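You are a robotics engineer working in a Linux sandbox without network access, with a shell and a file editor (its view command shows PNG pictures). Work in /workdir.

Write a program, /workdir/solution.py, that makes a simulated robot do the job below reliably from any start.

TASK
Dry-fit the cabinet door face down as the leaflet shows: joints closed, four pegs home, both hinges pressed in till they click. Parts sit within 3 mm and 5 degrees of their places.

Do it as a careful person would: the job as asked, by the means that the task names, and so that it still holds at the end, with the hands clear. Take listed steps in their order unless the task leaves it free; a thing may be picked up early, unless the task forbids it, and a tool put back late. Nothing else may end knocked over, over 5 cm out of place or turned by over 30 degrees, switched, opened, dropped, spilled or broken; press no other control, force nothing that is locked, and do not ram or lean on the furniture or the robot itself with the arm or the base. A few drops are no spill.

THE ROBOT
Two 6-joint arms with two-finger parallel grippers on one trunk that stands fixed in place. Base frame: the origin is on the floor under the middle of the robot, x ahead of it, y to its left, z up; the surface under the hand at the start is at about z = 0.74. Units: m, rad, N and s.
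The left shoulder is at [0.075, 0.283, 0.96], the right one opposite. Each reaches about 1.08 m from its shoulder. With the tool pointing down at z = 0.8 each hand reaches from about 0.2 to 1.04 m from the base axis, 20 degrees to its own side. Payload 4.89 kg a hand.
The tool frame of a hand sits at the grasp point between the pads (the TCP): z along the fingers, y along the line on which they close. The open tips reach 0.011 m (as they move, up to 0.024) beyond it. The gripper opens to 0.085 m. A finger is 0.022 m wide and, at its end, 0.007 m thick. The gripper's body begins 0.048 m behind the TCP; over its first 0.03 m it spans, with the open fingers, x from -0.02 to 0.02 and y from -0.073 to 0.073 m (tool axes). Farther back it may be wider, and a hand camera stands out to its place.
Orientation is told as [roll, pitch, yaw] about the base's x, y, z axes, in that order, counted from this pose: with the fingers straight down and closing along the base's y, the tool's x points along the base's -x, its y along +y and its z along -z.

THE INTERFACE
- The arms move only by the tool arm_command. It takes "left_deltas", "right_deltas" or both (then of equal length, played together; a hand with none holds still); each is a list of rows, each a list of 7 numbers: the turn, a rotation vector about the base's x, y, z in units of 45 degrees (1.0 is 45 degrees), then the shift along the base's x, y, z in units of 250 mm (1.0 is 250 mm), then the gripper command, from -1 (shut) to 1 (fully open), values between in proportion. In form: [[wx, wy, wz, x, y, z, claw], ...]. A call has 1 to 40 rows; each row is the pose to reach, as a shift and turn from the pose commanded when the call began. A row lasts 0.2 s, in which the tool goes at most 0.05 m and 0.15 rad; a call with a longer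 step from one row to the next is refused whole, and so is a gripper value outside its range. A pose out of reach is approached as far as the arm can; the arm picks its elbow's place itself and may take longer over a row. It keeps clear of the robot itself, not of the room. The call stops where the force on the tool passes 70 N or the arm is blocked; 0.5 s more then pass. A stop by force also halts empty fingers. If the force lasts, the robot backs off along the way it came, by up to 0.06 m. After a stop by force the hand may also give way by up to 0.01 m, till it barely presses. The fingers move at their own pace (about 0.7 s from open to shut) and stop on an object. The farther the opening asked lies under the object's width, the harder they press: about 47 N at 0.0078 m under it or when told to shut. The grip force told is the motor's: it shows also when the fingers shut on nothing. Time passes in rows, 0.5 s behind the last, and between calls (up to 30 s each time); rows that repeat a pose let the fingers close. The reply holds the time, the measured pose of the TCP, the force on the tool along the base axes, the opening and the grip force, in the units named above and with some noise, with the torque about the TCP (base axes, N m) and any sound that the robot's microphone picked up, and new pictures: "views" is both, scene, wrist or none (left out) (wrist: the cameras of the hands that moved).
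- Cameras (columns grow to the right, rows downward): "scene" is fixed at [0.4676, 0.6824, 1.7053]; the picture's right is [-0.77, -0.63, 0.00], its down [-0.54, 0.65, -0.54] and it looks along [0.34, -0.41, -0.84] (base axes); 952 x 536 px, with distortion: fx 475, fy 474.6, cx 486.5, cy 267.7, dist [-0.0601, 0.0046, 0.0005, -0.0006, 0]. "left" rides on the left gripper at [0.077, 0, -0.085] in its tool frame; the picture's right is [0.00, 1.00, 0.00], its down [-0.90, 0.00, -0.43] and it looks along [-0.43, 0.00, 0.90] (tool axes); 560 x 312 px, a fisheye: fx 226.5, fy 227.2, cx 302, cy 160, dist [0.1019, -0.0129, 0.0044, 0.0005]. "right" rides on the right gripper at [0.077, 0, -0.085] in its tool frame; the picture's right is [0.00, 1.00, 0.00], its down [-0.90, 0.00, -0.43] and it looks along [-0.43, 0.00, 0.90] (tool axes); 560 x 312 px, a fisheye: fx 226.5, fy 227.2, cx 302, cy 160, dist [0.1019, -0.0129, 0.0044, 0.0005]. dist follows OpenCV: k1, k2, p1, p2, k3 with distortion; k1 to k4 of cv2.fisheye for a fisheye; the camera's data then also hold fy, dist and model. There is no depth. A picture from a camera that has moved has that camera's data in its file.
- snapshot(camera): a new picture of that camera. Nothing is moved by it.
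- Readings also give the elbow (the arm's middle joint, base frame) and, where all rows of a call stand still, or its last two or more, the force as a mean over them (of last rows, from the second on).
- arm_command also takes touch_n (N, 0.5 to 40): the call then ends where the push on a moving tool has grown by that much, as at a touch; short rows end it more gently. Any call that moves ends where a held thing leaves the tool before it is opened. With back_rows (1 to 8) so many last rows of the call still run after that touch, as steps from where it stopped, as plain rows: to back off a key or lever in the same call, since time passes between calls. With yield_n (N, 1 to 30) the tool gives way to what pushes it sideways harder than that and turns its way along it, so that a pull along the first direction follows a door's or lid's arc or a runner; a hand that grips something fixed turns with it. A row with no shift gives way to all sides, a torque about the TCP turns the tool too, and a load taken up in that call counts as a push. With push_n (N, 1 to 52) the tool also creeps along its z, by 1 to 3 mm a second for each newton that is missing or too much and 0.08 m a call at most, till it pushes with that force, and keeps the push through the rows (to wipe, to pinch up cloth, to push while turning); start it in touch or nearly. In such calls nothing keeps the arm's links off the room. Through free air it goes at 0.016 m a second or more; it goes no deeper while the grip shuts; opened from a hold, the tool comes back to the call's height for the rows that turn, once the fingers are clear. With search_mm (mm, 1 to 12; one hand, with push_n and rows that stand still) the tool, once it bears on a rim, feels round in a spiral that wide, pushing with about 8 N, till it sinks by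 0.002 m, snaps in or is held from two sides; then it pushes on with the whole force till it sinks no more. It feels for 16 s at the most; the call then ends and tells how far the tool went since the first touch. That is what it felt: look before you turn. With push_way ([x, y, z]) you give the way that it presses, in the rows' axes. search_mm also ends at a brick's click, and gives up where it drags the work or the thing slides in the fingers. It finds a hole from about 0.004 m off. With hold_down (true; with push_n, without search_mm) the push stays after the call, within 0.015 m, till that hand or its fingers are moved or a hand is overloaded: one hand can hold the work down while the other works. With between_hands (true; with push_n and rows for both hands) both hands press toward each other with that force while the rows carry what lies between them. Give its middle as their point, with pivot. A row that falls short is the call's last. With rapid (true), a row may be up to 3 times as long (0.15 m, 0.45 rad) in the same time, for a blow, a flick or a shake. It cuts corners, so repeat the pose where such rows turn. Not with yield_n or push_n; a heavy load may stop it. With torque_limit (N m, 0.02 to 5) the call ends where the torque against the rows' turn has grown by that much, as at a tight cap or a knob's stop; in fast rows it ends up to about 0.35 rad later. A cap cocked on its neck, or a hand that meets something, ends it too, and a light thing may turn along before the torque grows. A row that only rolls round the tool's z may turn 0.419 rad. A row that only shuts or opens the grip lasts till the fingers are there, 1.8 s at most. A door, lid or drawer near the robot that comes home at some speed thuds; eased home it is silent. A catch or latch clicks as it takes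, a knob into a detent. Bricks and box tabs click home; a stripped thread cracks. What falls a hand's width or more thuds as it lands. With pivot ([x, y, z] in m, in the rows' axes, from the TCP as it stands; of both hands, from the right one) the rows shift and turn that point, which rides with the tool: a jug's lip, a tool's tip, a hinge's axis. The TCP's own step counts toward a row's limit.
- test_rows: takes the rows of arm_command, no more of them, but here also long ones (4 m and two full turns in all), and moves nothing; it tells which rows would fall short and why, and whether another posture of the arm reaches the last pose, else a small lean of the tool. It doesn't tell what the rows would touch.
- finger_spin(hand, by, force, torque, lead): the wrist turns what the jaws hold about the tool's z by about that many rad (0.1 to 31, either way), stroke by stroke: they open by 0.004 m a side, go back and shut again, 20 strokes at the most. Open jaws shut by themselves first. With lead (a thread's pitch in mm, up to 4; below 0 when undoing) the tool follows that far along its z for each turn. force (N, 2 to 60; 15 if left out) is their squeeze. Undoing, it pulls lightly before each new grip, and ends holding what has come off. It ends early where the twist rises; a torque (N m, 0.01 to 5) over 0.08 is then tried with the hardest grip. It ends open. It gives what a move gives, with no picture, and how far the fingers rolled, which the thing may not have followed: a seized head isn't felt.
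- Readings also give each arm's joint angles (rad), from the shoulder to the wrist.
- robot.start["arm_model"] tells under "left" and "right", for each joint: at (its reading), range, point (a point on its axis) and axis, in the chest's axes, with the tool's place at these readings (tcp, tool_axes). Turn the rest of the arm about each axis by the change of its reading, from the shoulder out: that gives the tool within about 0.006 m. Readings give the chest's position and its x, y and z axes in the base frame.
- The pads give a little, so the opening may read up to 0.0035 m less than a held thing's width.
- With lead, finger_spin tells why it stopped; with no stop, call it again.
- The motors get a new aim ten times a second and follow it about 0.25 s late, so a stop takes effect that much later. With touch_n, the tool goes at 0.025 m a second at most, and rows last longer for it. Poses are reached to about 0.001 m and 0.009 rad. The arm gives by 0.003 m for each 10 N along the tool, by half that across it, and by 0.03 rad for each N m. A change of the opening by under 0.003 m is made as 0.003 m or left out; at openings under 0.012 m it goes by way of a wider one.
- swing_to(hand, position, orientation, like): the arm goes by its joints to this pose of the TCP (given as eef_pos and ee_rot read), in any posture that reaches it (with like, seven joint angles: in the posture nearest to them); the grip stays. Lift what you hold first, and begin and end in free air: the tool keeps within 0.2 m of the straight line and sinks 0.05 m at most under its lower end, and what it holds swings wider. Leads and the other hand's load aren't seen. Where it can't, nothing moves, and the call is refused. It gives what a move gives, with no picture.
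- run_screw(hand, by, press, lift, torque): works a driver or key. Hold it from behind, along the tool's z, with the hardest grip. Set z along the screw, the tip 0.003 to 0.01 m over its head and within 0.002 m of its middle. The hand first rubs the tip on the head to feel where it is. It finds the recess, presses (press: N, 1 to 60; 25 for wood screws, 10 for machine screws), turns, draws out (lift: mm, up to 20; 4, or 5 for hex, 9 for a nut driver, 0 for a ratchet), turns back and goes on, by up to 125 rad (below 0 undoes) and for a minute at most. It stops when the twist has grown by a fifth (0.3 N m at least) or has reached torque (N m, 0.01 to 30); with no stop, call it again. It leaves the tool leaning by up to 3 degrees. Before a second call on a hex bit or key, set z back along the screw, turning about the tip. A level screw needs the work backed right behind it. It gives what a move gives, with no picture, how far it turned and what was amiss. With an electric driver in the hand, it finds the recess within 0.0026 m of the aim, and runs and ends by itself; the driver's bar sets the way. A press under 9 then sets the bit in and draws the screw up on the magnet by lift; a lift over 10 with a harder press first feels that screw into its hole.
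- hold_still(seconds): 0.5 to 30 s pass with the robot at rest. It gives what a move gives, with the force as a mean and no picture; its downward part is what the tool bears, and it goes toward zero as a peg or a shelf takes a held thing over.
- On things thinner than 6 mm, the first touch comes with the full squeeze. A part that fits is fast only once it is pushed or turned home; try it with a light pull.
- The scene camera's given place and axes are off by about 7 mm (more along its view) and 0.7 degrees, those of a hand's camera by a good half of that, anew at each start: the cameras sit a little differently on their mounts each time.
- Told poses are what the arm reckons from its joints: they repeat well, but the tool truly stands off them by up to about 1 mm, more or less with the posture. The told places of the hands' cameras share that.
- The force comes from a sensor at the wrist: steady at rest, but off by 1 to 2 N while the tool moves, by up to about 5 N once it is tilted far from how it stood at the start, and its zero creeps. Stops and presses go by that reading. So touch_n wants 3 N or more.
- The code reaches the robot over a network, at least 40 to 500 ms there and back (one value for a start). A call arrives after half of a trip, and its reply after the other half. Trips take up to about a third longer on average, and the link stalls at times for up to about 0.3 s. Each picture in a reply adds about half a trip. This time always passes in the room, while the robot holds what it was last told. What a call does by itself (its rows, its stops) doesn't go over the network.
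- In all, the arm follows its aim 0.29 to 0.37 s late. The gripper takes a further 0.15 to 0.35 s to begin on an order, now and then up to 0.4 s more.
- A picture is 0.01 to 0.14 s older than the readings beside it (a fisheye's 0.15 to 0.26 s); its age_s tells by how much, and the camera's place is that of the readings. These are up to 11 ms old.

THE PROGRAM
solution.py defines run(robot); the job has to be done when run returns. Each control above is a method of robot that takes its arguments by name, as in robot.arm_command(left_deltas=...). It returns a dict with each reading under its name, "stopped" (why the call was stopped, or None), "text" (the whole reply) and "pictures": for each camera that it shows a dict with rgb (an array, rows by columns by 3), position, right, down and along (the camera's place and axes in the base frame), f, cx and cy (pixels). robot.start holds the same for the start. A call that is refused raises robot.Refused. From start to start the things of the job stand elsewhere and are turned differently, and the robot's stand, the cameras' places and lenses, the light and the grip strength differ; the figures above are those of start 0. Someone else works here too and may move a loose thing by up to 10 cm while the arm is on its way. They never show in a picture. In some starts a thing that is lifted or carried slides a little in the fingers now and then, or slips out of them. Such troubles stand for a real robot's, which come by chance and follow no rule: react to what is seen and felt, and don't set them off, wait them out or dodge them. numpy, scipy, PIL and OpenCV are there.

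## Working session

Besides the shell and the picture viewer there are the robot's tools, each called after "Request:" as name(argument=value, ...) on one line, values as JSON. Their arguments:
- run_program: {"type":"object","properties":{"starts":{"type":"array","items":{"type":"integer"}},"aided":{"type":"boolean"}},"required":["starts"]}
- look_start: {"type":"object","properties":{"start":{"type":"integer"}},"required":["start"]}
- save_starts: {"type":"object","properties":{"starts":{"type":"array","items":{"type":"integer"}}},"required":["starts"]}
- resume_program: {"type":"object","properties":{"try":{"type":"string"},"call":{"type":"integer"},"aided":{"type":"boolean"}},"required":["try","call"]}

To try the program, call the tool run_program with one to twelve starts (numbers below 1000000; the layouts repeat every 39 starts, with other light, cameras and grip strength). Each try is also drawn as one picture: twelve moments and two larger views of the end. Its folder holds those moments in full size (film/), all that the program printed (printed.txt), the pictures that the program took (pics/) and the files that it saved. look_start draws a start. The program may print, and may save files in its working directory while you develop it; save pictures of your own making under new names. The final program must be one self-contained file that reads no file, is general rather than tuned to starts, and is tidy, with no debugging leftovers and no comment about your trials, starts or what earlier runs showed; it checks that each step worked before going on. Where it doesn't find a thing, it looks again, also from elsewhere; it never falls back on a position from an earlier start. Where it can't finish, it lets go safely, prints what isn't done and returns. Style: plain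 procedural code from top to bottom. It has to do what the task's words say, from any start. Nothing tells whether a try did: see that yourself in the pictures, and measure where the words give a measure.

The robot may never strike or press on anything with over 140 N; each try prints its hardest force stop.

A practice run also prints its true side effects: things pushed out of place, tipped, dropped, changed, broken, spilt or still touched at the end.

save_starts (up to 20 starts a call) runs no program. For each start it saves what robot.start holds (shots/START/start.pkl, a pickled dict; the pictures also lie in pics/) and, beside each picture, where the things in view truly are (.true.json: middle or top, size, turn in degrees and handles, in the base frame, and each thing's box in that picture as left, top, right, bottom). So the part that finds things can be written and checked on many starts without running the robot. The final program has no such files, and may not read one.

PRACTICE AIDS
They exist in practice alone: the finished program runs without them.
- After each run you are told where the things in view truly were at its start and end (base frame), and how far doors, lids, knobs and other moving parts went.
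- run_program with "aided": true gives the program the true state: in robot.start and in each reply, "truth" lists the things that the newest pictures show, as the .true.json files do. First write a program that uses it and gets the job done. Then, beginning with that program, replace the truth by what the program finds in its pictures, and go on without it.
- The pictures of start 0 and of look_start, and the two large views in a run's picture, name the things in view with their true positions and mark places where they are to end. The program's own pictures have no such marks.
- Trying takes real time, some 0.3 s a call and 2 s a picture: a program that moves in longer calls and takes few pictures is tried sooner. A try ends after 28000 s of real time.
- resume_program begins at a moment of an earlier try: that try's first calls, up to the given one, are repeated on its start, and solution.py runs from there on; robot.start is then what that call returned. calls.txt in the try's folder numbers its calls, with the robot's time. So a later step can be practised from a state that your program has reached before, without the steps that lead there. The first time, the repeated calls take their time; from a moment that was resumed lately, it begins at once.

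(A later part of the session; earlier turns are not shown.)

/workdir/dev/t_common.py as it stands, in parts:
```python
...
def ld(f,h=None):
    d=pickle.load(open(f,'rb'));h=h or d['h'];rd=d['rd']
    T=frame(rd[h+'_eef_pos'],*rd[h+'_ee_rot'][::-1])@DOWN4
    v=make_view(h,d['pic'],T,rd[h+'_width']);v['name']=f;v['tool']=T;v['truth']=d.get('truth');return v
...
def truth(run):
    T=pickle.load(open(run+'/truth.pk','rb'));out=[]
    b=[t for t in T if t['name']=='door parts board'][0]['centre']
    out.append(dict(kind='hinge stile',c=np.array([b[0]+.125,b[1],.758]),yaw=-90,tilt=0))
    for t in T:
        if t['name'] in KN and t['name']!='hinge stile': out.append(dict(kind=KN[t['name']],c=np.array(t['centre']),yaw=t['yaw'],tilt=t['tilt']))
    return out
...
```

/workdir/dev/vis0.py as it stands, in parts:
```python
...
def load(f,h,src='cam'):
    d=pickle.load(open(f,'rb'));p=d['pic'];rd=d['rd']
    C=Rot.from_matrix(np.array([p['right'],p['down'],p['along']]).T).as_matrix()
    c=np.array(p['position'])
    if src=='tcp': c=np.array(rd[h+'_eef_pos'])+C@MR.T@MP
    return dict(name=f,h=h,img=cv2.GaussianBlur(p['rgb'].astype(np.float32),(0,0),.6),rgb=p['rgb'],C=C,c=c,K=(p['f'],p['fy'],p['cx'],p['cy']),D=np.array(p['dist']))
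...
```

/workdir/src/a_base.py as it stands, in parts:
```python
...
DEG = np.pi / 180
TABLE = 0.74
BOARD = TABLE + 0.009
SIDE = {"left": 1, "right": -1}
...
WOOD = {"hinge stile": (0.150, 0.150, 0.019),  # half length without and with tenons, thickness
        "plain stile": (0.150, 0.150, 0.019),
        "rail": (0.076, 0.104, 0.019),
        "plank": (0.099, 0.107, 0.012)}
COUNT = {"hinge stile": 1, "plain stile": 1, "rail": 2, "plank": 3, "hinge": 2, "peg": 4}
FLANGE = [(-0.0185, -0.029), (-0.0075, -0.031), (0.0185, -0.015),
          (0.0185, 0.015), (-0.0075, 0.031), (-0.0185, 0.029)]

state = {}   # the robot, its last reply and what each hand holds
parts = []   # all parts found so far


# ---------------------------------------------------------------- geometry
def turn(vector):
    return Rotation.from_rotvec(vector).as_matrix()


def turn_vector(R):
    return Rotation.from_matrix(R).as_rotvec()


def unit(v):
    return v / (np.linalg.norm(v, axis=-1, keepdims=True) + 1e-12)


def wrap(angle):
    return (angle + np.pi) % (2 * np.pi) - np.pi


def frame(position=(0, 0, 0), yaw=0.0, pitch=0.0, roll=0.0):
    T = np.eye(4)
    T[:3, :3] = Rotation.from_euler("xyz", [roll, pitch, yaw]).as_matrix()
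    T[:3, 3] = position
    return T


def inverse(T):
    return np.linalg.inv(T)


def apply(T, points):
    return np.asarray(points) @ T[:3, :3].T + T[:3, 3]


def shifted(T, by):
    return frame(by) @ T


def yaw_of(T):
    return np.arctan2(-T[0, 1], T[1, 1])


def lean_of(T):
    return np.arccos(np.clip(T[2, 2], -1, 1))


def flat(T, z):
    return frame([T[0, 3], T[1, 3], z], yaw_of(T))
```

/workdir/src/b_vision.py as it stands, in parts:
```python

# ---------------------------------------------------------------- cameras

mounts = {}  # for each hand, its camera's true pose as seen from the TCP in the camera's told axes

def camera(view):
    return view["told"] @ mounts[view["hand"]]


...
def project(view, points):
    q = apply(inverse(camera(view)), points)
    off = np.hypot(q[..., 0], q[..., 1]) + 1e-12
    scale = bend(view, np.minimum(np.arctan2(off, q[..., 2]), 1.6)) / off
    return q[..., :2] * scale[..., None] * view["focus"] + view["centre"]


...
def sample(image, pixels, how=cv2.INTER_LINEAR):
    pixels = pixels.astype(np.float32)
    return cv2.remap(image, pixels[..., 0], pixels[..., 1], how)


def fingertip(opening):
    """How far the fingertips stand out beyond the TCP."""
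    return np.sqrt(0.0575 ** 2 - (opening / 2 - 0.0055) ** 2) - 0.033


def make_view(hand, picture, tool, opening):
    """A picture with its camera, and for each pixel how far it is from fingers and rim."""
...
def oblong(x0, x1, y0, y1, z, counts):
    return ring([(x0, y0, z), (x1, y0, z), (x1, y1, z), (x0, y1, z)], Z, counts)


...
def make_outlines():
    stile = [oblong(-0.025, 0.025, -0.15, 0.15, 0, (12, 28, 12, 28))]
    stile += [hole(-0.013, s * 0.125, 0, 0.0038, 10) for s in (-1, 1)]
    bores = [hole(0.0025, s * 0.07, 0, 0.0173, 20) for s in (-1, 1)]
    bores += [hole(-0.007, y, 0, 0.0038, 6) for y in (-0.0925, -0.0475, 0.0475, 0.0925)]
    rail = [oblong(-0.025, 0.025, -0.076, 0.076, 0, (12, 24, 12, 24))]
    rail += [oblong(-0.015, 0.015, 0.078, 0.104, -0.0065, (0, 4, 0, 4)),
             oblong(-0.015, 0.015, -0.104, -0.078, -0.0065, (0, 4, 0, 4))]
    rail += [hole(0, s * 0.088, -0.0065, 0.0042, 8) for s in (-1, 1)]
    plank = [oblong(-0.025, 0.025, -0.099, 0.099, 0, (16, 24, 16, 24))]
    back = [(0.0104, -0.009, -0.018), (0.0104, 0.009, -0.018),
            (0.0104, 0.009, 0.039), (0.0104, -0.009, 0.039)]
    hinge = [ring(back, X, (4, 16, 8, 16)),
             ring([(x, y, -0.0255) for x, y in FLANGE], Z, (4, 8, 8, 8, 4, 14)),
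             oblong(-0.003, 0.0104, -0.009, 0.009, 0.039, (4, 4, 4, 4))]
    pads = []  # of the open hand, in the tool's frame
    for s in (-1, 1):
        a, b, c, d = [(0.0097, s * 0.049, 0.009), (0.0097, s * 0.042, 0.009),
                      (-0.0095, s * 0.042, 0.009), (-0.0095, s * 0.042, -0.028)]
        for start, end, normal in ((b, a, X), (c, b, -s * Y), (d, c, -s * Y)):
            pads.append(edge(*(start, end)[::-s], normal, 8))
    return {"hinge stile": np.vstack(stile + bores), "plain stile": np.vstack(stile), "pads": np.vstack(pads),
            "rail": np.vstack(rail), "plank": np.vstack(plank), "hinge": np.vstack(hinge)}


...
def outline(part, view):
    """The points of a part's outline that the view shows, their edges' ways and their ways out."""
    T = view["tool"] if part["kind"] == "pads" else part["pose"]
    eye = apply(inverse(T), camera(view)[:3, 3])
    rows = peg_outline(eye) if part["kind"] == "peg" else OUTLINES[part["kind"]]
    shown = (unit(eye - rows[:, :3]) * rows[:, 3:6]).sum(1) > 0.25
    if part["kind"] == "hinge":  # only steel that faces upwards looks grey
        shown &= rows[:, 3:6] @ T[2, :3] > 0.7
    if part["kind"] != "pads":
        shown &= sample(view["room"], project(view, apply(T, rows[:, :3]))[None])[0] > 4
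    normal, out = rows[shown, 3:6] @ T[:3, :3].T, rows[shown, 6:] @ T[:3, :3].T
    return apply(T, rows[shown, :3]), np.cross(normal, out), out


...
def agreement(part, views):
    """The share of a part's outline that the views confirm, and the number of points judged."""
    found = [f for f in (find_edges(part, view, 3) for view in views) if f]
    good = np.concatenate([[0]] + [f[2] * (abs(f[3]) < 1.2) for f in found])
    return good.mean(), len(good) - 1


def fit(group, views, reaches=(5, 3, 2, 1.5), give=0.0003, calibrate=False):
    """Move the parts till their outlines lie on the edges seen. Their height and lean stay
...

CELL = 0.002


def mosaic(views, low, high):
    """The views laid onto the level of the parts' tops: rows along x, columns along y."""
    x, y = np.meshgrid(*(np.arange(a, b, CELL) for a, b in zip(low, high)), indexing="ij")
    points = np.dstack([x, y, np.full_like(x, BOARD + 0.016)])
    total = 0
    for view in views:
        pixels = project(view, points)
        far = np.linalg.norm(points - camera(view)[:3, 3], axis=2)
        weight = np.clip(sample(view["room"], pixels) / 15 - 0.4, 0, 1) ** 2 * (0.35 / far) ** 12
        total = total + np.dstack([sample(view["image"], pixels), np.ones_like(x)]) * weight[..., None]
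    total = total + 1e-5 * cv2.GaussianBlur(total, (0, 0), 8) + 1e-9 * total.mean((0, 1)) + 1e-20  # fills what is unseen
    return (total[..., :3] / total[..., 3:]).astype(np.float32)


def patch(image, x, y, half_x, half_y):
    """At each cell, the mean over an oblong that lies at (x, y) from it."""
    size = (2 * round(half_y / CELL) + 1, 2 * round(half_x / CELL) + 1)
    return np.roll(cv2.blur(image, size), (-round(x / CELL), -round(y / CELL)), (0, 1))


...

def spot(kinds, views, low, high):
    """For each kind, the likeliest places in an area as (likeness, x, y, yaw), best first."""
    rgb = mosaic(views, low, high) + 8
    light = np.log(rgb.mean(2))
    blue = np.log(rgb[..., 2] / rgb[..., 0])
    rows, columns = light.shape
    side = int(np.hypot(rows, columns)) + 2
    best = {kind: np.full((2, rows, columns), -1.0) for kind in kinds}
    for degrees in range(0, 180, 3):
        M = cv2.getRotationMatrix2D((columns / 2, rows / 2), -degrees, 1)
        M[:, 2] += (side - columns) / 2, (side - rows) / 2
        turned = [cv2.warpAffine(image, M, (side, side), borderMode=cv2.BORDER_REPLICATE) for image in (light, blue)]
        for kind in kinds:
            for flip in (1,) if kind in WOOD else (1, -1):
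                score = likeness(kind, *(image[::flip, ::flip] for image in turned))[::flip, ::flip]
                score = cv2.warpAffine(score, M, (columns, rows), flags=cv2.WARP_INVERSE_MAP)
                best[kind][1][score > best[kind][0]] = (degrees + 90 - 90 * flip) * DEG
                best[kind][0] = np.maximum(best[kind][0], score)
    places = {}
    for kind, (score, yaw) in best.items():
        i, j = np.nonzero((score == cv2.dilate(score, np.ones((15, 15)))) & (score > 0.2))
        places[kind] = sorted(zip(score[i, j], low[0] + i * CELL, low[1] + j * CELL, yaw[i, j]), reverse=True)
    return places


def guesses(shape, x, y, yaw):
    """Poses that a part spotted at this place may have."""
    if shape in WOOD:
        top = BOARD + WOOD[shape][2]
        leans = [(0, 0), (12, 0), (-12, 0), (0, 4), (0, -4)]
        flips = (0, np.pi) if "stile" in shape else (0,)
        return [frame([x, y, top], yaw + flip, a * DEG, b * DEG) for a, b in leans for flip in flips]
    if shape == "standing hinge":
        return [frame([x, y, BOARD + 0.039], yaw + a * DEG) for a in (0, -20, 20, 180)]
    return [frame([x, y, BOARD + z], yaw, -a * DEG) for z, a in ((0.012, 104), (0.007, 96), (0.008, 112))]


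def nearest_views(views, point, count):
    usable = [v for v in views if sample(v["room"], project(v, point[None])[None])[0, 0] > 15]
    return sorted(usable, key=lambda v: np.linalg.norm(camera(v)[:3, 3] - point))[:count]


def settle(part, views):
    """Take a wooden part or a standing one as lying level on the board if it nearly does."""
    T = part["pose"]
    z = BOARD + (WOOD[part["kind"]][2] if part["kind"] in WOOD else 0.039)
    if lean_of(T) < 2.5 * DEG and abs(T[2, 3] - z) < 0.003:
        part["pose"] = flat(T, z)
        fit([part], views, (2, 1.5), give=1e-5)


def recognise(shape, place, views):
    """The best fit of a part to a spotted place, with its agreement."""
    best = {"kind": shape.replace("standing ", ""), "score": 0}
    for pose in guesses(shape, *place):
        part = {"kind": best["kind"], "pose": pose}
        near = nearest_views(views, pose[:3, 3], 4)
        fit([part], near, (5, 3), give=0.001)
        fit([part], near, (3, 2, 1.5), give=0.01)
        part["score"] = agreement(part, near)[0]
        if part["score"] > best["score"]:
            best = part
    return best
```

View /tmp/a.png

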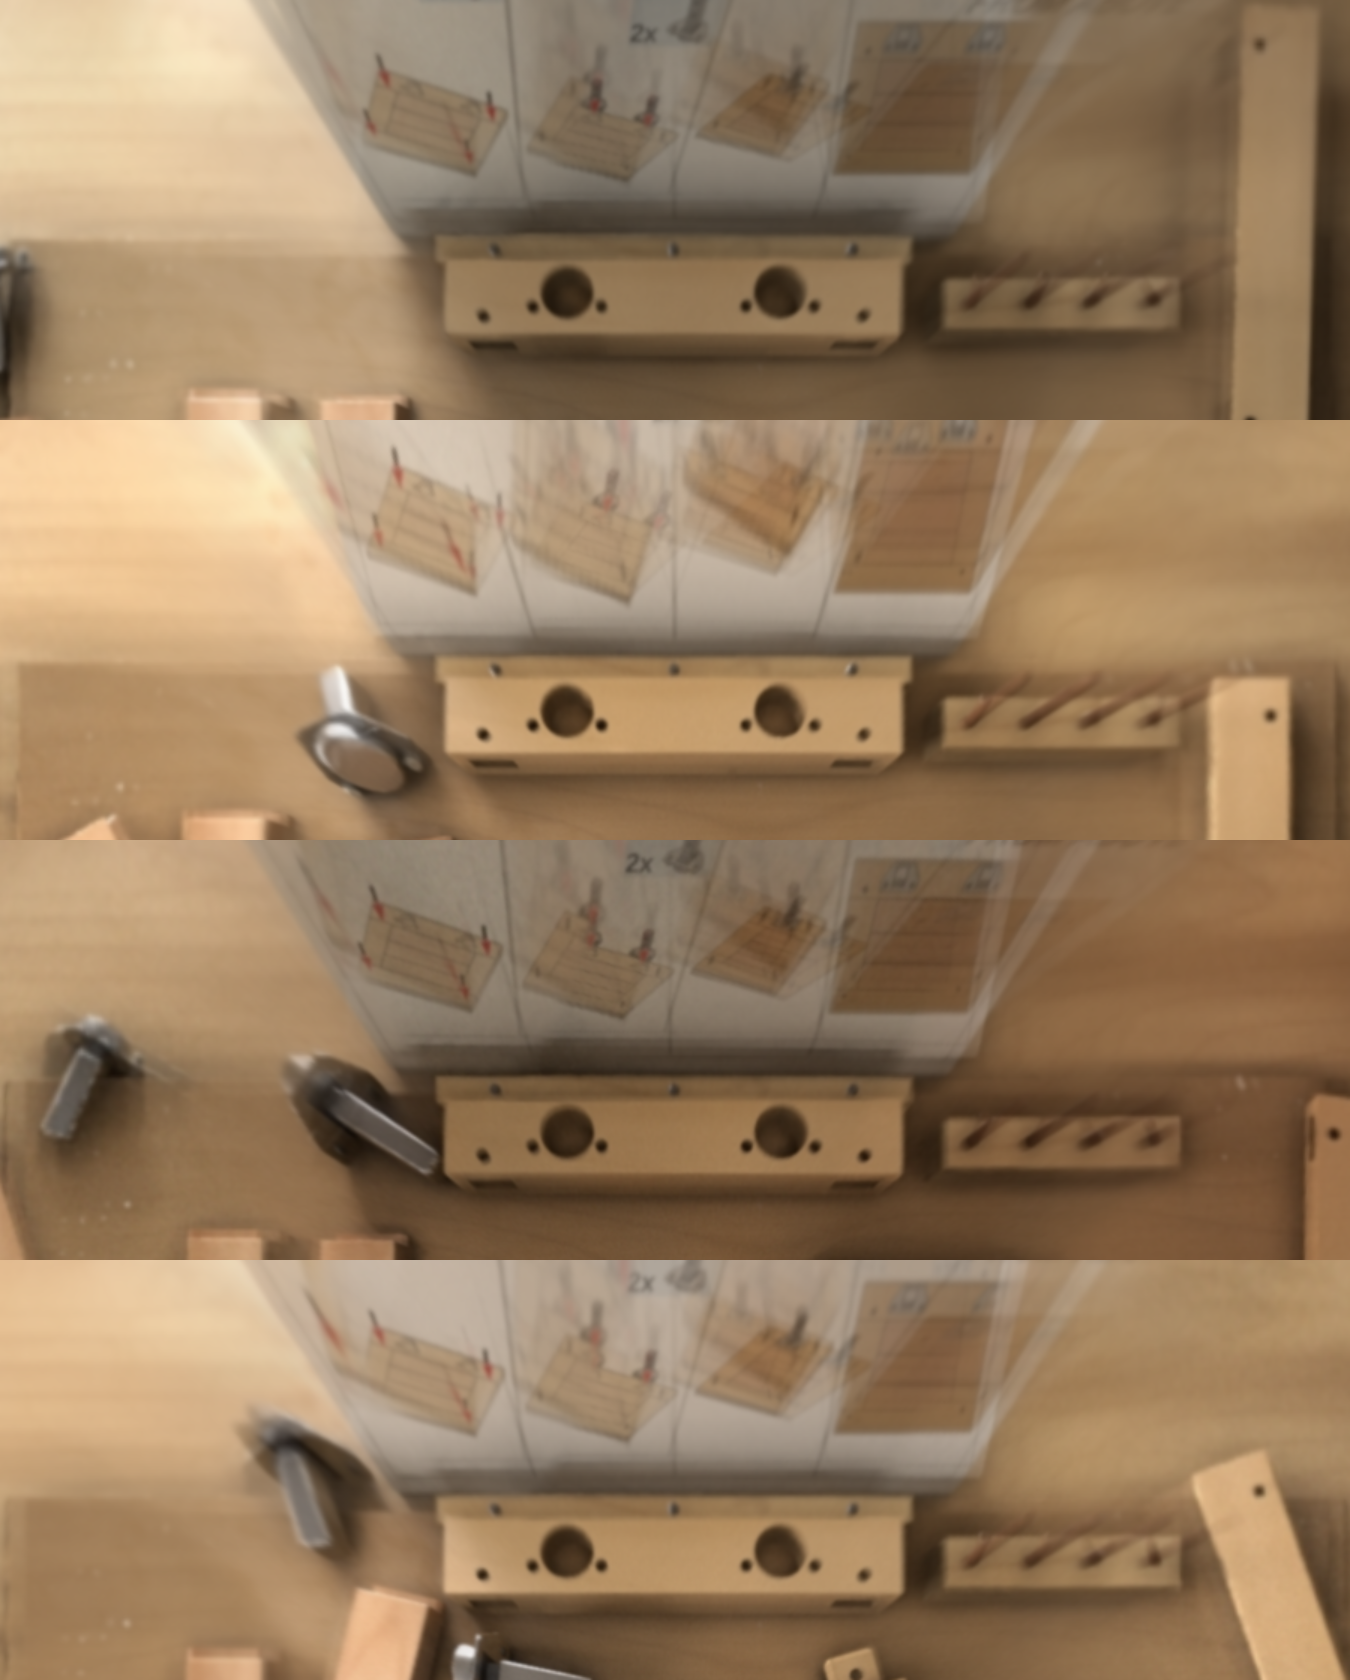

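```bash
cd /workdir; python3 - <<'E'
import re
p='src/a_base.py';s=open(p).read()
s=s.replace('''FLANGE = [(-0.0185, -0.029), (-0.0075, -0.031), (0.0185, -0.015),
          (0.0185, 0.015), (-0.0075, 0.031), (-0.0185, 0.029)]''','''FLANGE = [(-0.0185, -0.030), (-0.0045, -0.031), (0.0185, -0.0155),
          (0.0185, 0.0155), (-0.0045, 0.031), (-0.0185, 0.030)]''')
open(p,'w').write(s)
p='src/b_vision.py';s=open(p).read()
s=s.replace('''    back = [(0.0104, -0.009, -0.018), (0.0104, 0.009, -0.018),
            (0.0104, 0.009, 0.039), (0.0104, -0.009, 0.039)]''','''    back = [(0.0095, -0.009, -0.018), (0.0095, 0.009, -0.018),
            (0.0095, 0.009, 0.039), (0.0095, -0.009, 0.039)]''')
s=s.replace('''[(x, y, -0.0255) for x, y in FLANGE], Z, (4, 8, 8, 8, 4, 14)),
             oblong(-0.003, 0.0104, -0.009, 0.009, 0.039, (4, 4, 4, 4))]''','''[(x, y, -0.025) for x, y in FLANGE], Z, (5, 10, 4, 10, 5, 16)),
             oblong(-0.0025, 0.0095, -0.0087, 0.0087, 0.039, (4, 4, 4, 4))]''')
s=s.replace('''def mosaic(views, low, high):
    """The views laid onto the level of the parts' tops: rows along x, columns along y."""''','''def mosaic(views, low, high, level):
    """The views laid onto a level: rows along x, columns along y."""''')
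s=s.replace("np.full_like(x, BOARD + 0.016)","np.full_like(x, level)")
s=s.replace("rgb = mosaic(views, low, high) + 8","rgb = mosaic(views, low, high, BOARD + 0.016) + 8")
s=s.replace('''    places = {}
    for kind, (score, yaw) in best.items():
        i, j = np.nonzero((score == cv2.dilate(score, np.ones((15, 15)))) & (score > 0.2))
        places[kind] = sorted(zip(score[i, j], low[0] + i * CELL, low[1] + j * CELL, yaw[i, j]), reverse=True)
    return places
''','''    return {kind: summits(score, yaw, low) for kind, (score, yaw) in best.items()}


def spot_pegs(views, low, high):
    """Places that look dark at all the heights of a standing peg."""
    darkness = []
    for level in (0.02, 0.028, 0.036):
        green = np.log(mosaic(views, low, high, BOARD + level)[..., 1] + 8)
        darkness.append(patch(green, 0, 0, 0.012, 0.012) - patch(green, 0, 0, 0.002, 0.002))
    return summits(2 * np.min(darkness, axis=0), 0 * green, low)
''')
s=s.replace('''def spot(kinds, views, low, high):
    """For each kind, the likeliest places in an area as (likeness, x, y, yaw), best first."""''','''def summits(score, yaw, low):
    """The places (x, y, yaw) where a score peaks, best first."""
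    i, j = np.nonzero((score == cv2.dilate(score, np.ones((15, 15)))) & (score > 0.2))
    return np.c_[low[0] + i * CELL, low[1] + j * CELL, yaw[i, j]][np.argsort(-score[i, j])]


def spot(kinds, views, low, high):
    """For each kind, the likeliest places in an area."""''')
s=s.replace('''    if shape == "standing hinge":
        return [frame([x, y, BOARD + 0.039]''','''    if shape == "peg":
        return [frame([x, y, BOARD + 0.02])]
    if shape == "standing hinge":
        return [frame([x, y, BOARD + 0.039]''')
s+='''

def groove_evidence(rail, views):
    """Above zero where the views show the dark groove on the side that the rail's pose says."""
    votes = [0]
    for view in views:
        eye = apply(inverse(rail["pose"]), camera(view)[:3, 3])
        side = np.sign(eye[0])
        y, z = np.meshgrid(np.linspace(-0.06, 0.06, 25), np.linspace(-0.003, -0.016, 14))
        pixels = project(view, apply(rail["pose"], np.dstack([0 * y + side * 0.025, y, z])))
        seen = (sample(view["room"], pixels) > 3).all(0)
        if abs(eye[0]) > 0.05 and seen.sum() > 8:
            light = np.log(sample(view["image"], pixels, cv2.INTER_CUBIC)[:, seen].mean((1, 2)) + 8)
            dip = min(light[:4].max(), light[-4:].max()) - light[4:10].min()
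            along = unit(pixels[0, -1] - pixels[0, 0])
            size = abs(np.cross(along, pixels[0, 12] - pixels[-1, 12]))
            votes.append((side,dip,size))
    return votes[1:]
'''
open(p,'w').write(s)
E
cat > dev/t_peg.py <<'E'
exec(open('/workdir/dev/t_common.py').read())
import warnings;warnings.simplefilter('ignore')
idn=pickle.load(open('/tmp/id3.pk','rb'))
for s in idn:
    mounts.update(idn[s][0]);run=f'runs/007_start{s}';vs=[ld(f) for f in sorted(glob.glob(run+'/s[0-9]*.pkl'))];T=truth(run)
    pl=spot_pegs(vs,(.53,-.62),(1.17,.86));o=[]
    for x,y,_ in pl[:12]:
        p=dict(kind='peg',pose=frame([x,y,BOARD+.02]));near=nearest_views(vs,p['pose'][:3,3],4)
        fit([p],near,(4,3,2,1.5),give=1e-4);a=agreement(p,near)[0]
        d=min(np.hypot(*(t['c']-p['pose'][:3,3])[:2]) for t in T if t['kind']=='peg')
        o.append(f"{a:.2f}"+(f"*{d*1e3:.1f}" if d<.005 else ''))
    print(s,len(pl),*o)
    al=vs+[ld(f) for f in sorted(glob.glob(run+'/p*rail*.pkl'))]
    for p in idn[s][1]:
        if p['kind']=='rail':
            t=min([t for t in T if t['kind']=='rail'],key=lambda t:np.hypot(*(t['c']-p['pose'][:3,3])[:2]))
            sg=np.sign(np.cos(yaw_of(p['pose'])-t['yaw']*DEG))
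            v=sorted(groove_evidence(p,al),key=lambda v:-v[2])[:7]
            print('      ',*[f"{'+' if a*sg>0 else '-'}{b:.2f}({c:.1f})" for a,b,c in v])
E
python3 dev/t_peg.py
```

```text
0 170 0.56 0.57 0.22 0.57 0.29 0.50 0.46 0.51 0.81 0.46 0.95*1.0 0.93*0.9
       --0.02(7.5) +0.41(5.7) --0.02(5.0) --0.01(4.3) +0.16(4.3) +0.30(4.2) --0.01(2.7)
       --0.02(3.2) --0.01(2.5) --0.01(2.4) --0.01(2.4) --0.02(2.0) --0.01(2.0) --0.02(1.9)
4 162 0.39 0.44 0.71 0.33 0.43 0.35 0.37 0.36 0.54 0.12 0.55 0.44
       --0.02(4.6) +-0.04(2.9) +0.03(2.8) +-0.00(2.1) --0.03(1.2)
       +0.72(8.1) +0.57(7.0) --0.03(5.6) +0.58(5.5) +0.38(4.9) --0.02(4.6) +0.19(4.5)
10 178 0.66 0.37 0.54 0.44 0.42 0.58 0.66 0.96*1.4 0.90*1.1 0.52 0.29 0.24
       +0.24(5.4) --0.01(4.0) --0.01(3.8) --0.02(3.7) --0.03(2.6) +0.03(2.5) +-0.03(1.1)
       +-0.11(7.2) +0.12(5.3) --0.02(5.3) +0.04(4.4) +0.28(4.3) --0.00(4.1) +0.25(3.7)
12 184 0.55 0.42 0.66 0.39 0.34 0.44 0.35 0.26 0.73 0.27 0.58 0.19
       +0.63(7.0) +0.48(5.7) +0.50(5.7) --0.03(5.5) +0.23(4.8) +0.33(4.6) --0.02(4.4)
       --0.01(3.7) --0.01(3.6) --0.01(3.0) +-0.01(2.8) --0.01(2.8) +-0.05(1.5) --0.02(0.9)
       --0.01(3.7) --0.01(3.6) --0.01(3.0) +-0.01(2.8) --0.01(2.8) +-0.05(1.5) --0.02(0.9)
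13 170 0.45 0.64 0.19 0.34 0.27 0.58 0.38 0.24 0.38 0.44 0.93*0.7 0.33
       --0.02(7.9) --0.04(6.4) --0.02(5.2) --0.01(5.1) +-0.02(4.7) +0.32(4.3) +0.16(4.0)
       +0.21(5.3) --0.01(4.4) +0.25(4.3) --0.02(4.3) +0.24(4.1) +0.08(4.1) +0.27(3.8)
21 206 0.57 0.65 0.51 0.52 0.41 0.59 0.28 0.17 0.43 0.51 0.55 0.52
       +0.51(7.6) +0.39(6.2) +0.27(3.2) +0.40(3.2) +0.10(2.9) +0.31(2.9) +0.05(2.5)
       --0.01(2.8) +-0.03(1.8) --0.02(1.8) --0.02(1.6) --0.02(1.1)
24 209 0.60 0.64 0.38 0.58 0.35 0.62 0.93*0.7 0.96*1.0 0.51 0.51 0.95*1.1 0.76
       +0.53(6.7) +0.66(6.5) --0.03(5.9) +0.47(5.8) --0.02(5.0) --0.02(4.8) +0.39(4.7)
       +0.35(6.1) +0.41(4.6) --0.01(3.9) +0.33(3.6) +0.11(2.8) --0.02(2.1)
       +0.35(6.1) +0.41(4.6) --0.01(3.9) +0.33(3.6) +0.11(2.8) --0.02(2.1)
30 212 0.36 0.66 0.94*1.6 0.34 0.33 0.61 0.98*1.1 0.56 0.35 0.96*1.2 0.98*1.6 0.52
       +0.39(5.0) +0.31(4.9) --0.01(4.8) --0.01(4.8) --0.01(4.4) +0.17(3.7) --0.05(3.2)
       +0.70(7.8) +0.70(7.6) --0.02(5.8) +0.48(5.5) +0.40(4.9) --0.01(4.7) +0.39(4.3)
36 203 0.52 0.27 0.27 0.40 0.33 0.93*2.4 0.16 0.50 0.91*2.1 0.66 0.36 0.38
       +0.74(6.5) +0.54(5.6) +0.76(5.4) +0.71(4.9) +0.44(4.7) +0.23(4.4) +0.50(3.8)
       --0.01(2.5) --0.00(2.3) --0.00(2.3) +0.03(2.3) --0.02(2.1) +-0.01(1.7) --0.02(1.5)
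38 192 0.97*0.4 0.51 0.49 0.35 0.38 0.34 0.63 0.51 0.38 0.42 0.61 0.50
       +0.43(6.4) +0.34(5.7) --0.02(5.3) +0.14(4.7) +0.06(4.6) --0.01(4.2) +0.11(3.5)
       +0.41(5.6) +0.36(5.5) --0.01(5.1) --0.01(4.6) --0.01(4.6) +0.15(3.8) --0.01(3.7)
22 186 0.54 0.36 0.55 0.97*0.7 0.49 0.56 0.60 0.37 0.34 0.28 0.96*0.7 0.40
       --0.02(7.1) --0.04(6.5) --0.03(5.8) +0.25(5.1) --0.02(4.6) --0.02(4.6) +0.21(4.1)
       -0.00(4.3) +0.17(4.1) +0.10(4.0) --0.00(3.7) +0.11(3.4) +0.03(2.5) +-0.01(1.6)
33 190 0.50 0.98*1.0 0.62 0.66 0.49 0.42 0.58 0.49 0.62 0.35 0.94*0.9 0.59
       +0.60(7.4) +0.49(7.3) --0.04(5.8) +0.33(5.8) +0.24(5.0) --0.02(4.7) +0.09(4.6)
       --0.02(3.2) +-0.01(2.2) +-0.01(2.0) +-0.02(1.6) +-0.01(0.7)
```

```bash
cd /workdir; grep -h -i -E "stopped|heard|sound" runs/00[3-6]_start2/printed.txt | cut -c1-220 | sort | uniq -c | sort -rn | head -12; head -c 1500 runs/006_start2/calls.txt; echo; grep -n -i -A12 "^in \|press" runs/006_start2/printed.txt | cut -c1-170 | head -50
```

```text
      1 touch 8.3 stopped in row 9 (left hand): the force on the tool changed by as much as was asked; the commanded pose now lies on the row's line, as far along as the tool got [0.6598, 0.2003, 0.7728] [0.0, -0.002, 0.0] F [0.
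      1 stopped in row 9 (left hand): the force on the tool changed by as much as was asked; the commanded pose now lies on the row's line, as far along as the tool got
      1 stood 42.8 stopped in row 10 (lef [0.7597, 0.2186, 0.8043] [0.007, -0.904, -1.576] F [-0.9, 1.9, -0.3] T [-0.37, -0.17, 0.11] w 0.0179 48.8
      1 slid 219.7 stopped in row 24 (left hand): the force on the tool changed by as much as was asked; the commanded pose now lies on the row's line, as far along as the tool got [0.7733, 0.13, 0.7788] [0.002, -0.002, -1.571] 
      1 slid 173.6 stopped in row 21 (left hand): the force on the tool changed by as much as was asked; the commanded pose now lies on the row's line, as far along as the tool got [0.8002, 0.1307, 0.7796] [0.004, -0.005, -1.566
      1 dict_keys(['stopped', 'text', 'clock', 'left_eef_pos', 'left_ee_rot', 'left_contact_force', 'left_torque', 'left_width', 'left_finger_force', 'left_joint angles', 'left_elbow', 'right_eef_pos', 'right_ee_rot', 'right_con
      1 ['heard: snap'] ['stopped', 'text', 'clock', 'heard', 'pictures']
1 1.8 s arm_command
2 3.7 s arm_command
3 4.9 s arm_command
4 6.0 s arm_command
5 7.6 s arm_command
6 10.0 s arm_command
7 11.3 s arm_command
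8 15.1 s arm_command
9 16.2 s arm_command
10 17.4 s arm_command
11 19.2 s arm_command
12 21.3 s arm_command
13 23.1 s arm_command
14 23.1 s snapshot
15 25.3 s arm_command
16 25.4 s snapshot
17 26.8 s arm_command
18 27.9 s arm_command
19 30.1 s arm_command
20 32.6 s arm_command
21 32.7 s snapshot
22 32.8 s snapshot
23 34.2 s arm_command
24 37.6 s arm_command
25 38.9 s arm_command
26 40.1 s arm_command
27 40.1 s snapshot
28 42.8 s arm_command
29 42.8 s snapshot
30 45.2 s arm_command
31 45.3 s snapshot
32 46.9 s arm_command
33 46.9 s snapshot
34 50.3 s arm_command
35 51.9 s arm_command
36 51.9 s snapshot
37 55.5 s arm_command
38 55.6 s snapshot
39 57.7 s arm_command
40 57.7 s snapshot
41 58.9 s arm_command
42 60.1 s arm_command
43 62.4 s arm_command
44 65.4 s arm_command
45 67.9 s arm_command
46 68.0 s snapshot
47 69.4 s arm_command
48 72.5 s arm_command
49 73.7 s arm_command
50 74.9 s arm_command
51 74.9 s snapshot
52 76.3 s arm_command
53 77.7 s arm_command
54 79.0 s arm_command
55 80.4 s arm_command
56 81.8 s arm_command
57 83.1 s arm_command
58 84.5 s arm_command
59 86.0 s arm_command
60 87.4 s arm_command
61 88.7 s arm_command
62 90.1 s arm_command
63 91.4 s arm_command
64 92.8 s arm_command
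65 94.2 s arm_command
66 95.7 s arm_command
67 97.0 s arm_command
68 98.4 s arm_command
69 99.7 s arm_command
70 101.1 s arm_command
71 102.5 s a
```

```bash
cd /workdir; python3 - <<'E'
p='src/a_base.py';s=open(p).read()
s=s.replace('''
state = {}   # the robot, its last reply and what each hand holds
parts = []   # all parts found so far
''','''BOXES = {"hinge stile": [((-0.025, -0.15, -0.019), (0.025, 0.15, 0))],
         "plain stile": [((-0.025, -0.15, -0.019), (0.025, 0.15, 0))],
         "rail": [((-0.025, -0.076, -0.019), (0.025, 0.076, 0)),
                  ((-0.015, -0.104, -0.0125), (0.015, 0.104, -0.0065))],
         "plank": [((-0.025, -0.107, -0.012), (0.025, 0.107, 0))],
         "hinge": [((-0.016, -0.016, -0.039), (0.016, 0.016, -0.027)),
                   ((-0.0185, -0.03, -0.027), (0, 0.03, -0.025)),
                   ((0, -0.02, -0.027), (0.0185, 0.02, -0.025)),
                   ((-0.003, -0.009, -0.025), (0.01, 0.009, 0.039))],
         "peg": [((-0.004, -0.004, -0.02), (0.004, 0.004, 0.02))]}

state = {}     # the robot, what its hands were last told, and the place of the door
readings = {}  # the robot's newest readings
parts = []     # the parts found: kind, pose, and whether they are placed in the door


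class Trouble(Exception):
    """A step did not go as it should."""
''')
s=s.replace('''def apply(T, points):
    return np.asarray(points) @ T[:3, :3].T + T[:3, 3]
''','''def apply(T, points):
    return np.asarray(points) @ T[:3, :3].T + T[:3, 3]


def apply_all(poses, points):
    return points @ poses[..., :3, :3].swapaxes(-1, -2) + poses[..., None, :3, 3]


def dot(a, b):
    return (a * b).sum(-1)
''')
s=s.replace('''

# ---------------------------------------------------------------- cameras''','''

def lattice(low, high, gap):
    lines = [np.linspace(a, b, int((b - a) / gap) + 2) for a, b in zip(low, high)]
    return np.stack(np.meshgrid(*lines), -1).reshape(-1, len(low))


def body(kind):
    return np.vstack([lattice(low, high, 0.026) for low, high in BOXES[kind]])


def inside(part, points, margin):
    q = apply(inverse(part["pose"]), points)
    return np.any([((q > np.subtract(low, margin)) & (q < np.add(high, margin))).all(-1)
                   for low, high in BOXES[part["kind"]]], axis=0)


# ---------------------------------------------------------------- cameras''') if '- cameras' in s else s+'''

def lattice(low, high, gap):
    lines = [np.linspace(a, b, int((b - a) / gap) + 2) for a, b in zip(low, high)]
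    return np.stack(np.meshgrid(*lines), -1).reshape(-1, len(low))


def body(kind):
    return np.vstack([lattice(low, high, 0.026) for low, high in BOXES[kind]])


def inside(part, points, margin):
    q = apply(inverse(part["pose"]), points)
    return np.any([((q > np.subtract(low, margin)) & (q < np.add(high, margin))).all(-1)
                   for low, high in BOXES[part["kind"]]], axis=0)
'''
open(p,'w').write(s)
p='src/b_vision.py';s=open(p).read()
s=s.replace('''    normal, out = rows[shown, 3:6]''','''    for other in parts if part.get("placed") and part["kind"] in WOOD else []:
        if other is not part and other["placed"]:  # joints hide edges
            shown &= ~inside(other, apply(T, rows[:, :3]), 0.002 if other["kind"] in WOOD else 0.005)
    normal, out = rows[shown, 3:6]''')
s=s.replace('''            votes.append((side,dip,size))
    return votes[1:]''','''            votes.append(-side * min(dip - 0.06, 0.2) * np.clip(size - 4, 0, 3))
    return sum(votes)''')
s=s.replace("size = abs(np.cross(along, pixels[0, 12] - pixels[-1, 12]))","size = abs((pixels[0, 12] - pixels[-1, 12]) @ [along[1], -along[0]])")
i=s.index('def settle(');j=s.index('def groove_evidence')
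s=s[:i]+'''def settle(part, views):
    """Take a part as lying level or standing upright on the board if it nearly does."""
    T = part["pose"]
    z = BOARD + REST[part["kind"]][-1][2, 3]
    if part["kind"] == "plank" and part.get("placed"):
        z = BOARD + 0.0185
    if lean_of(T) < (2 if part["kind"] in WOOD else 8) * DEG and abs(T[2, 3] - z) < 0.003:
        part["pose"] = flat(T, z)
        fit([part], views, (3, 2, 1.5), give=1e-5)


def recognise(kind, poses, views):
    """The best fit of a part that begins at one of the poses, with its agreement."""
    best = {"kind": kind, "placed": False, "score": 0}
    for pose in poses:
        part = dict(best, pose=pose)
        near = nearest_views(views, pose[:3, 3], 4)
        fit([part], near, (5, 3), give=0.001)
        fit([part], near, (3, 2, 1.5), give=0.0003 if kind == "peg" else 0.01)
        part["score"] = agreement(part, near)[0]
        if part["score"] > best["score"]:
            best = part
    return best


'''+s[j:]
s=s.replace('''CELL = 0.002
''','''CELL = 0.002
REST = {kind: [frame([0, 0, WOOD[kind][2]])] for kind in WOOD}  # how parts lie on a level top
REST["hinge"] = [frame([0, 0, 0.012], 0, -104 * DEG), frame([0, 0, 0.039])]
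REST["peg"] = [frame([0, 0, 0.02])]
''')
open(p,'w').write(s)
E
cat > src/c_room.py <<'E'


# ---------------------------------------------------------------- reach and free room

DOWN = np.diag([-1.0, 1, -1, 1])  # the tool's axes when it points straight down
CORNER, SHAPE = np.array([0.45, -0.7]), (400, 825)
LEVELS = TABLE + np.r_[np.arange(0, 0.1, 0.004), np.arange(0.1, 0.31, 0.03)]


def backed(T, by):
    return T @ frame([0, 0, -by])


def posture(hand, tools):
    """For poses of the tool: the arm's stretch and heading, the last joint's angle, and
    points along the underside of the wrist's housing."""
    x, z = tools[..., :3, 0], tools[..., :3, 2]
    wrist = tools[..., :3, 3] - 0.242 * z
    out = wrist - [0.06, 0.42 * SIDE[hand], 0.96]
    swerve = np.arcsin(np.minimum(1, 0.134 / np.hypot(out[..., 0], out[..., 1])))
    heading = np.arctan2(out[..., 1], out[..., 0]) + SIDE[hand] * swerve
    across = np.stack([-np.sin(heading), np.cos(heading), 0 * heading], -1)
    link = unit(np.cross(z, across))
    arm = out - 0.1 * link
    stretch = np.sqrt(dot(arm, arm) - dot(arm, across) ** 2)
    roll = np.arctan2(dot(np.cross(link, x), z), -dot(x, link))
    housing = [wrist - 0.1 * link - 0.06 * Z + SIDE[hand] * s * across for s in (-0.05, 0, 0.05, 0.1, 0.15, 0.2)]
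    return stretch, heading, roll, np.stack(housing, -2)


def hand_points(opening):
    """Points on the fingers, the camera and the wrist, in the tool's frame."""
    inner, tip = opening / 2, fingertip(max(0, opening - 0.012))
    fingers = [(0.011, inner, tip), (0.011, inner + 0.008, tip), (0.011, inner + 0.012, tip - 0.018),
               (0.011, inner + 0.017, tip - 0.036), (0.019, inner + 0.032, tip - 0.044), (0.02, 0.07, -0.06)]
    points = [(s * x, t * y, z) for x, y, z in fingers for s in (-1, 0, 1) for t in (-1, 1)]
    points += [(x, y, z) for x in (0.06, 0.095) for y in (-0.025, 0, 0.025) for z in (-0.078, -0.12)]
    for radius, z in ((0.042, -0.08), (0.048, -0.13), (0.062, -0.19), (0.066, -0.25)):
        points += [(radius * np.cos(a), radius * np.sin(a), z) for a in np.arange(12) * 30 * DEG]
    return np.array(points)


def floor(points):
    """The height of the board or the table under the points."""
    x, y, _ = np.moveaxis(apply(inverse(state["place"]), points), -1, 0)
    table = np.where((x > -0.33) & (abs(y) < 0.6), TABLE, 0)
    return np.where((x > -0.3) & (x < 0.05) & (abs(y) < 0.44), BOARD, table)


def fixtures():
    """The fence, the leaflet that leans back behind it, and the pegs' holder, as posed boxes."""
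    boxes = [((0.025, -0.156, -0.02), (0.045, 0.156, -0.005))]
    boxes += [((0.055 + 0.01 * k, -0.225, -0.03), (0.28, 0.225, 0.006 + 0.034 * k)) for k in range(8)]
    holder = ((-0.018, -0.022, -0.02), (0.018, 0.022, -0.005))
    return [(state["place"], box) for box in boxes] + [(T, holder) for T in state["holder"]]


def room_map(without=None, more=()):
    """For each level and cell, the distance across to the nearest thing that stands higher."""
    boxes = [(part["pose"], box) for part in parts if part is not without for box in BOXES[part["kind"]]]
    solids = [apply(T, lattice(*box, 1)) for T, box in boxes + fixtures() + list(more)]
    top = np.zeros(SHAPE, np.float32)
    for corners in sorted(solids, key=lambda c: c[:, 2].max()):
        cells = np.rint((corners[:, :2] - CORNER) / CELL).astype(np.int32)
        cv2.fillConvexPoly(top, cv2.convexHull(cells[:, ::-1].copy()), corners[:, 2].max())
    return CELL * np.array([cv2.distanceTransform(np.uint8(top < z), cv2.DIST_L2, 3) for z in LEVELS])


def clearance(room, points):
    """The least distance of each set of points from the things in the room."""
    cell = np.clip(np.rint((points[..., :2] - CORNER) / CELL).astype(int), 0, np.subtract(SHAPE, 1))
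    level = np.maximum(0, np.searchsorted(LEVELS, points[..., 2]) - 1)
    return room[level, cell[..., 0], cell[..., 1]].min(-1)


def strain(hand, tools, room, points):
    """How awkward poses of the tool are: 0 if free and easy, infinite if blocked or out of reach."""
    stretch, _, roll, housing = posture(hand, tools)
    points = np.concatenate([apply_all(tools, points), housing], -2)
    gap = clearance(room, points)
    above = (points[..., 2] - floor(points)).min(-1) > 0.0005
    cost = (np.maximum(0, 0.014 - gap) / 0.006) ** 2 + (np.maximum(0, stretch - 0.76) / 0.035) ** 2
    return np.where((gap > 0) & above & (stretch < 0.803) & (abs(roll) < 2.85), cost, np.inf)
E
cat > src/d_motion.py <<'E'


# ---------------------------------------------------------------- moving the arms

def tool(hand):
    return frame(readings[hand + "_eef_pos"], *readings[hand + "_ee_rot"][::-1]) @ DOWN


def force(hand):
    return np.array(readings[hand + "_contact_force"])


def miss(hand, goal):
    """How far the tool is from a pose, a turn counted on a lever of 0.1 m."""
    off = inverse(goal) @ tool(hand)
    return max(np.linalg.norm(off[:3, 3]), 0.1 * np.linalg.norm(turn_vector(off[:3, :3])))


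def between(hand, start, goal, step=0.045):
    """Poses from start to goal; the tool turns about the vertical the way that the wrist allows."""
    ends = []
    for T in (start, goal):
        lean = unit(np.cross(-Z, T[:3, 2])) * np.arccos(np.clip(-T[2, 2], -1, 1))
        x, heading = -turn(-lean) @ T[:3, 0], posture(hand, T)[1]
        ends.append(np.r_[T[:3, 3], lean[:2], heading + wrap(np.arctan2(x[1], x[0]) - heading)])
    way = ends[1] - ends[0]
    count = int(max(np.linalg.norm(way[:3]) / step, np.linalg.norm(way[3:]) / 0.13)) + 1
    poses = []
    for s in np.linspace(*ends, count + 1)[1:]:
        poses.append(frame(s[:3], s[5]) @ DOWN)
        poses[-1][:3, :3] = turn([s[3], s[4], 0]) @ poses[-1][:3, :3]
    return poses


def follow(hand, poses, **options):
    """Lead the tool through the poses. Tells whether it was stopped on the way."""
    start, claw = tool(hand), 2 * state[hand] / 0.085 - 1
    while poses:
        turns = [turn_vector(T[:3, :3] @ start[:3, :3].T) for T in poses[:40]]
        count = next((i for i, t in enumerate(turns) if np.linalg.norm(t) > 2.5), len(turns))
        rows = [[*t / (45 * DEG), *(T[:3, 3] - start[:3, 3]) / 0.25, claw] for t, T in zip(turns[:count], poses)]
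        reply = state["robot"].arm_command(**{hand + "_deltas": rows}, **options)
        readings.update(reply)
        state["sounds"] += str(reply.get("heard", ""))
        trace(hand, reply, len(rows), options)  # DBG
        if reply["stopped"]:
            return True
        start, poses = poses[count - 1], poses[count:]
    return False


def move(hand, goal, step=0.045, **options):
    return follow(hand, between(hand, tool(hand), goal, step) + [goal], **options)


def nudge(hand, shift, step=0.045, **options):
    return move(hand, shifted(tool(hand), shift), step, **options)


def move_exactly(hand, goal):
    for _ in range(3):
        if miss(hand, goal) > 0.00025:
            move(hand, goal)


def grip(hand, opening):
    state[hand] = opening
    follow(hand, [tool(hand)] * 2)
    return readings[hand + "_width"]


def travel(hand, goal, load=None, room=None):
    """Bring the tool to a pose in free air by the lowest way that keeps clear of everything."""
    other = "left" if hand == "right" else "right"
    if state["working"] == other:
        park(other)
    state["working"] = hand
    start, room = tool(hand), room_map(load) if room is None else room
    points = hand_points(max(state[hand], readings[hand + "_width"]))
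    if load:
        points = np.vstack([points, apply(inverse(load["grasp"]), body(load["kind"]))])
    routes = []
    for lift in (0, 0.02, 0.045, 0.08, 0.14):
        for pull in (0, 0.07, 0.16):
            height = max(start[2, 3], goal[2, 3]) + lift
            ups = [shifted(T, (height - T[2, 3]) * Z) for T in (start, goal)]
            stops = [start, ups[0], shifted(ups[0], -pull * X), shifted(ups[1], -pull * X), ups[1], goal]
            legs = [(a, b) for a, b in zip(stops, stops[1:]) if not np.allclose(a, b)] or [(goal, goal)]
            path = np.array([T for a, b in legs for T in between(hand, a, b, 0.015)])
            stretch, _, roll, housing = posture(hand, path)
            swept = np.concatenate([apply_all(path, points), housing], -2)
            gap = clearance(room, swept[path[:, 2, 3] > height - 1e-6] - 0.008 * Z).min()
            cost = 100 * max(0, 0.015 - gap) + 2 * (clearance(room, swept).min() <= 0) + 3 * lift + pull
            routes.append((cost + 100 * max(0, stretch.max() - 0.805) + 5 * (abs(roll).max() > 3), legs))
    legs = min(routes, key=lambda route: route[0])[1]
    log("travel", hand, goal[:3, 3], "cost", round(min(route[0] for route in routes), 2))  # DBG
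    if follow(hand, [T for a, b in legs for T in between(hand, a, b) + [b]] + [goal]):
        raise Trouble("the %s hand was stopped on its way" % hand)
    if miss(hand, goal) > 0.004:
        move(hand, goal)
    if miss(hand, goal) > 0.004:
        raise Trouble("the %s hand did not get where it was sent" % hand)


def park(hand):
    state["working"] = None
    travel(hand, frame([0.52, 0.55 * SIDE[hand], 1.06]) @ DOWN)
    state["working"] = None


def picture(hand):
    shot = state["robot"].snapshot(camera=hand)["pictures"][hand]
    keep(hand, shot)  # DBG
    return make_view(hand, shot, tool(hand), readings[hand + "_width"])
E
cat > src/e_plan.py <<'E'


# ---------------------------------------------------------------- choosing grasps and ways

THICKNESS = dict.fromkeys(WOOD, 0.05) | {"hinge": 0.018, "peg": 0.008}  # between the pads
HALF_TURN = frame(yaw=np.pi)


def opening_for(kind):
    return THICKNESS[kind] + 0.013


def pinch(kind, x, lowest, pitch):
    """The tool, closing along y, with its fingertips at x and their lower corner at a height."""
    T = frame([x, 0, lowest + 0.011 * abs(np.sin(pitch))], 0, pitch) @ DOWN
    return backed(T, fingertip(THICKNESS[kind]))


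def make_grasps(kind):
    """The poses of the tool on a part of this kind, and what speaks against each."""
    if kind in WOOD:
        depths = ((0.0098, 0), (0.0075, 0.7)) if kind == "plank" else ((0.015, 0), (0.012, 0.5))
        options = [(frame(yaw=90 * DEG) @ pinch(kind, x, -depth, pitch * DEG), cost + abs(x) * 30 + abs(pitch) / 30)
                   for x in (0, -0.02, 0.02, -0.04, 0.04) for pitch in (0, -20, 20) for depth, cost in depths]
    elif kind == "hinge":
        options = [(inverse(REST[kind][0]) @ pinch(kind, -0.003 - 0.00027 * pitch, 0.0025, pitch * DEG),
                    abs(pitch) / 100) for pitch in (-52, -20, 0, 15, 30)]
        options += [(pinch(kind, 0.004 - 0.012 * np.sin(pitch * DEG), -0.02, pitch * DEG), cost)
                    for pitch, cost in ((-25, 0), (-33, 0.4), (-40, 1), (25, 0.3))]
    else:
        options = [(pinch(kind, -0.004 * np.sin(pitch * DEG), 0.005, pitch * DEG), (pitch / 25) ** 2)
                   for pitch in (0, -10, -20, -28, -35, -42)]
    options += [(T @ HALF_TURN, cost) for T, cost in options]
    return np.array([T for T, _ in options]), np.array([cost for _, cost in options])


GRASPS = {kind: make_grasps(kind) for kind in COUNT}


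def likes(kind, pose):
    """The poses in which a part looks and fits the same as in this one."""
    count = {"plank": 2, "peg": 24}.get(kind, 1)
    return [pose @ frame(yaw=2 * np.pi * k / count) for k in range(count)]


def grasp_costs(kind, poses, room):
    """The cost of taking or leaving a part, for each of its poses, each hand and each grasp."""
    grasps, costs = GRASPS[kind]
    tools, points = np.array(poses)[:, None] @ grasps, hand_points(opening_for(kind))
    stages = (tools, backed(tools, 0.03), backed(tools, 0.09), shifted(tools, 0.04 * Z))
    return costs + np.stack([np.max([strain(hand, T, room, points) for T in stages], axis=0)
                             + 0.3 * posture(hand, tools)[0] for hand in SIDE], axis=1)


def free_spots(kind, room):
    """Poses in which a part would lie level and clear of the rest, and the cost of each."""
    spots = lattice((-0.28, -0.56, 0), (0.02, 0.56, 0), 0.017)[::2]
    spots = apply(state["place"], spots)
    spots[:, 2] = floor(spots)
    turns = np.array([frame(yaw=a * DEG) @ rest for a in range(0, 360, 30) for rest in REST[kind]])
    poses = np.array([frame(spot) for spot in spots])[:, None] @ turns
    points = apply_all(poses, body(kind))
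    level = np.all([floor(points + by) == spots[:, 2, None, None]
                    for by in lattice((-0.004, -0.004, 0), (0.004, 0.004, 0), 1)[::2]], axis=(0, -1))
    gap = clearance(room, points)
    usable = np.argwhere(level & (gap > 0.016))
    chosen = tuple(np.random.default_rng(0).permutation(usable)[:500].T)
    return poses[chosen], (np.maximum(0, 0.04 - gap[chosen]) / 0.02) ** 2


def plan(part, targets, extra=0, relays=True):
    """The cheapest way to bring a part to one of the targets, directly or with stops on free
    spots. Gives the cost, and of the first leg the hand, the grasp, where the part is taken,
    where it is left, and whether that is the target."""
    kind, room = part["kind"], room_map(part)
    sources = likes(kind, part["pose"])
    taking = grasp_costs(kind, sources, room)
    distance = np.linalg.norm(np.array(targets)[:, :3, 3] - part["pose"][:3, 3], axis=1)
    leaving = grasp_costs(kind, targets, room) + (extra + distance)[:, None, None]
    ends = list(targets)
    if relays and (taking.min(0) + leaving.min(0)).min() > 3:
        spots, cost = free_spots(kind, room)
        stopping = grasp_costs(kind, spots, room)
        onward = (stopping + leaving.min(0)).min((1, 2)) + cost + 1.5
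        twice = (stopping + (stopping + onward[:, None, None]).min(0)).min((1, 2)) + cost + 1.5
        leaving = np.vstack([leaving, stopping + np.minimum(onward, twice)[:, None, None]])
        ends += list(spots)
    total = taking.min(0) + leaving.min(0)
    h, g = np.unravel_index(total.argmin(), total.shape)
    end = leaving[:, h, g].argmin()
    return {"cost": total[h, g], "hand": list(SIDE)[h], "grasp": GRASPS[kind][0][g],
            "from": sources[taking[:, h, g].argmin()], "to": ends[end], "last": end < len(targets)}
E
```

```text
(no output)
```

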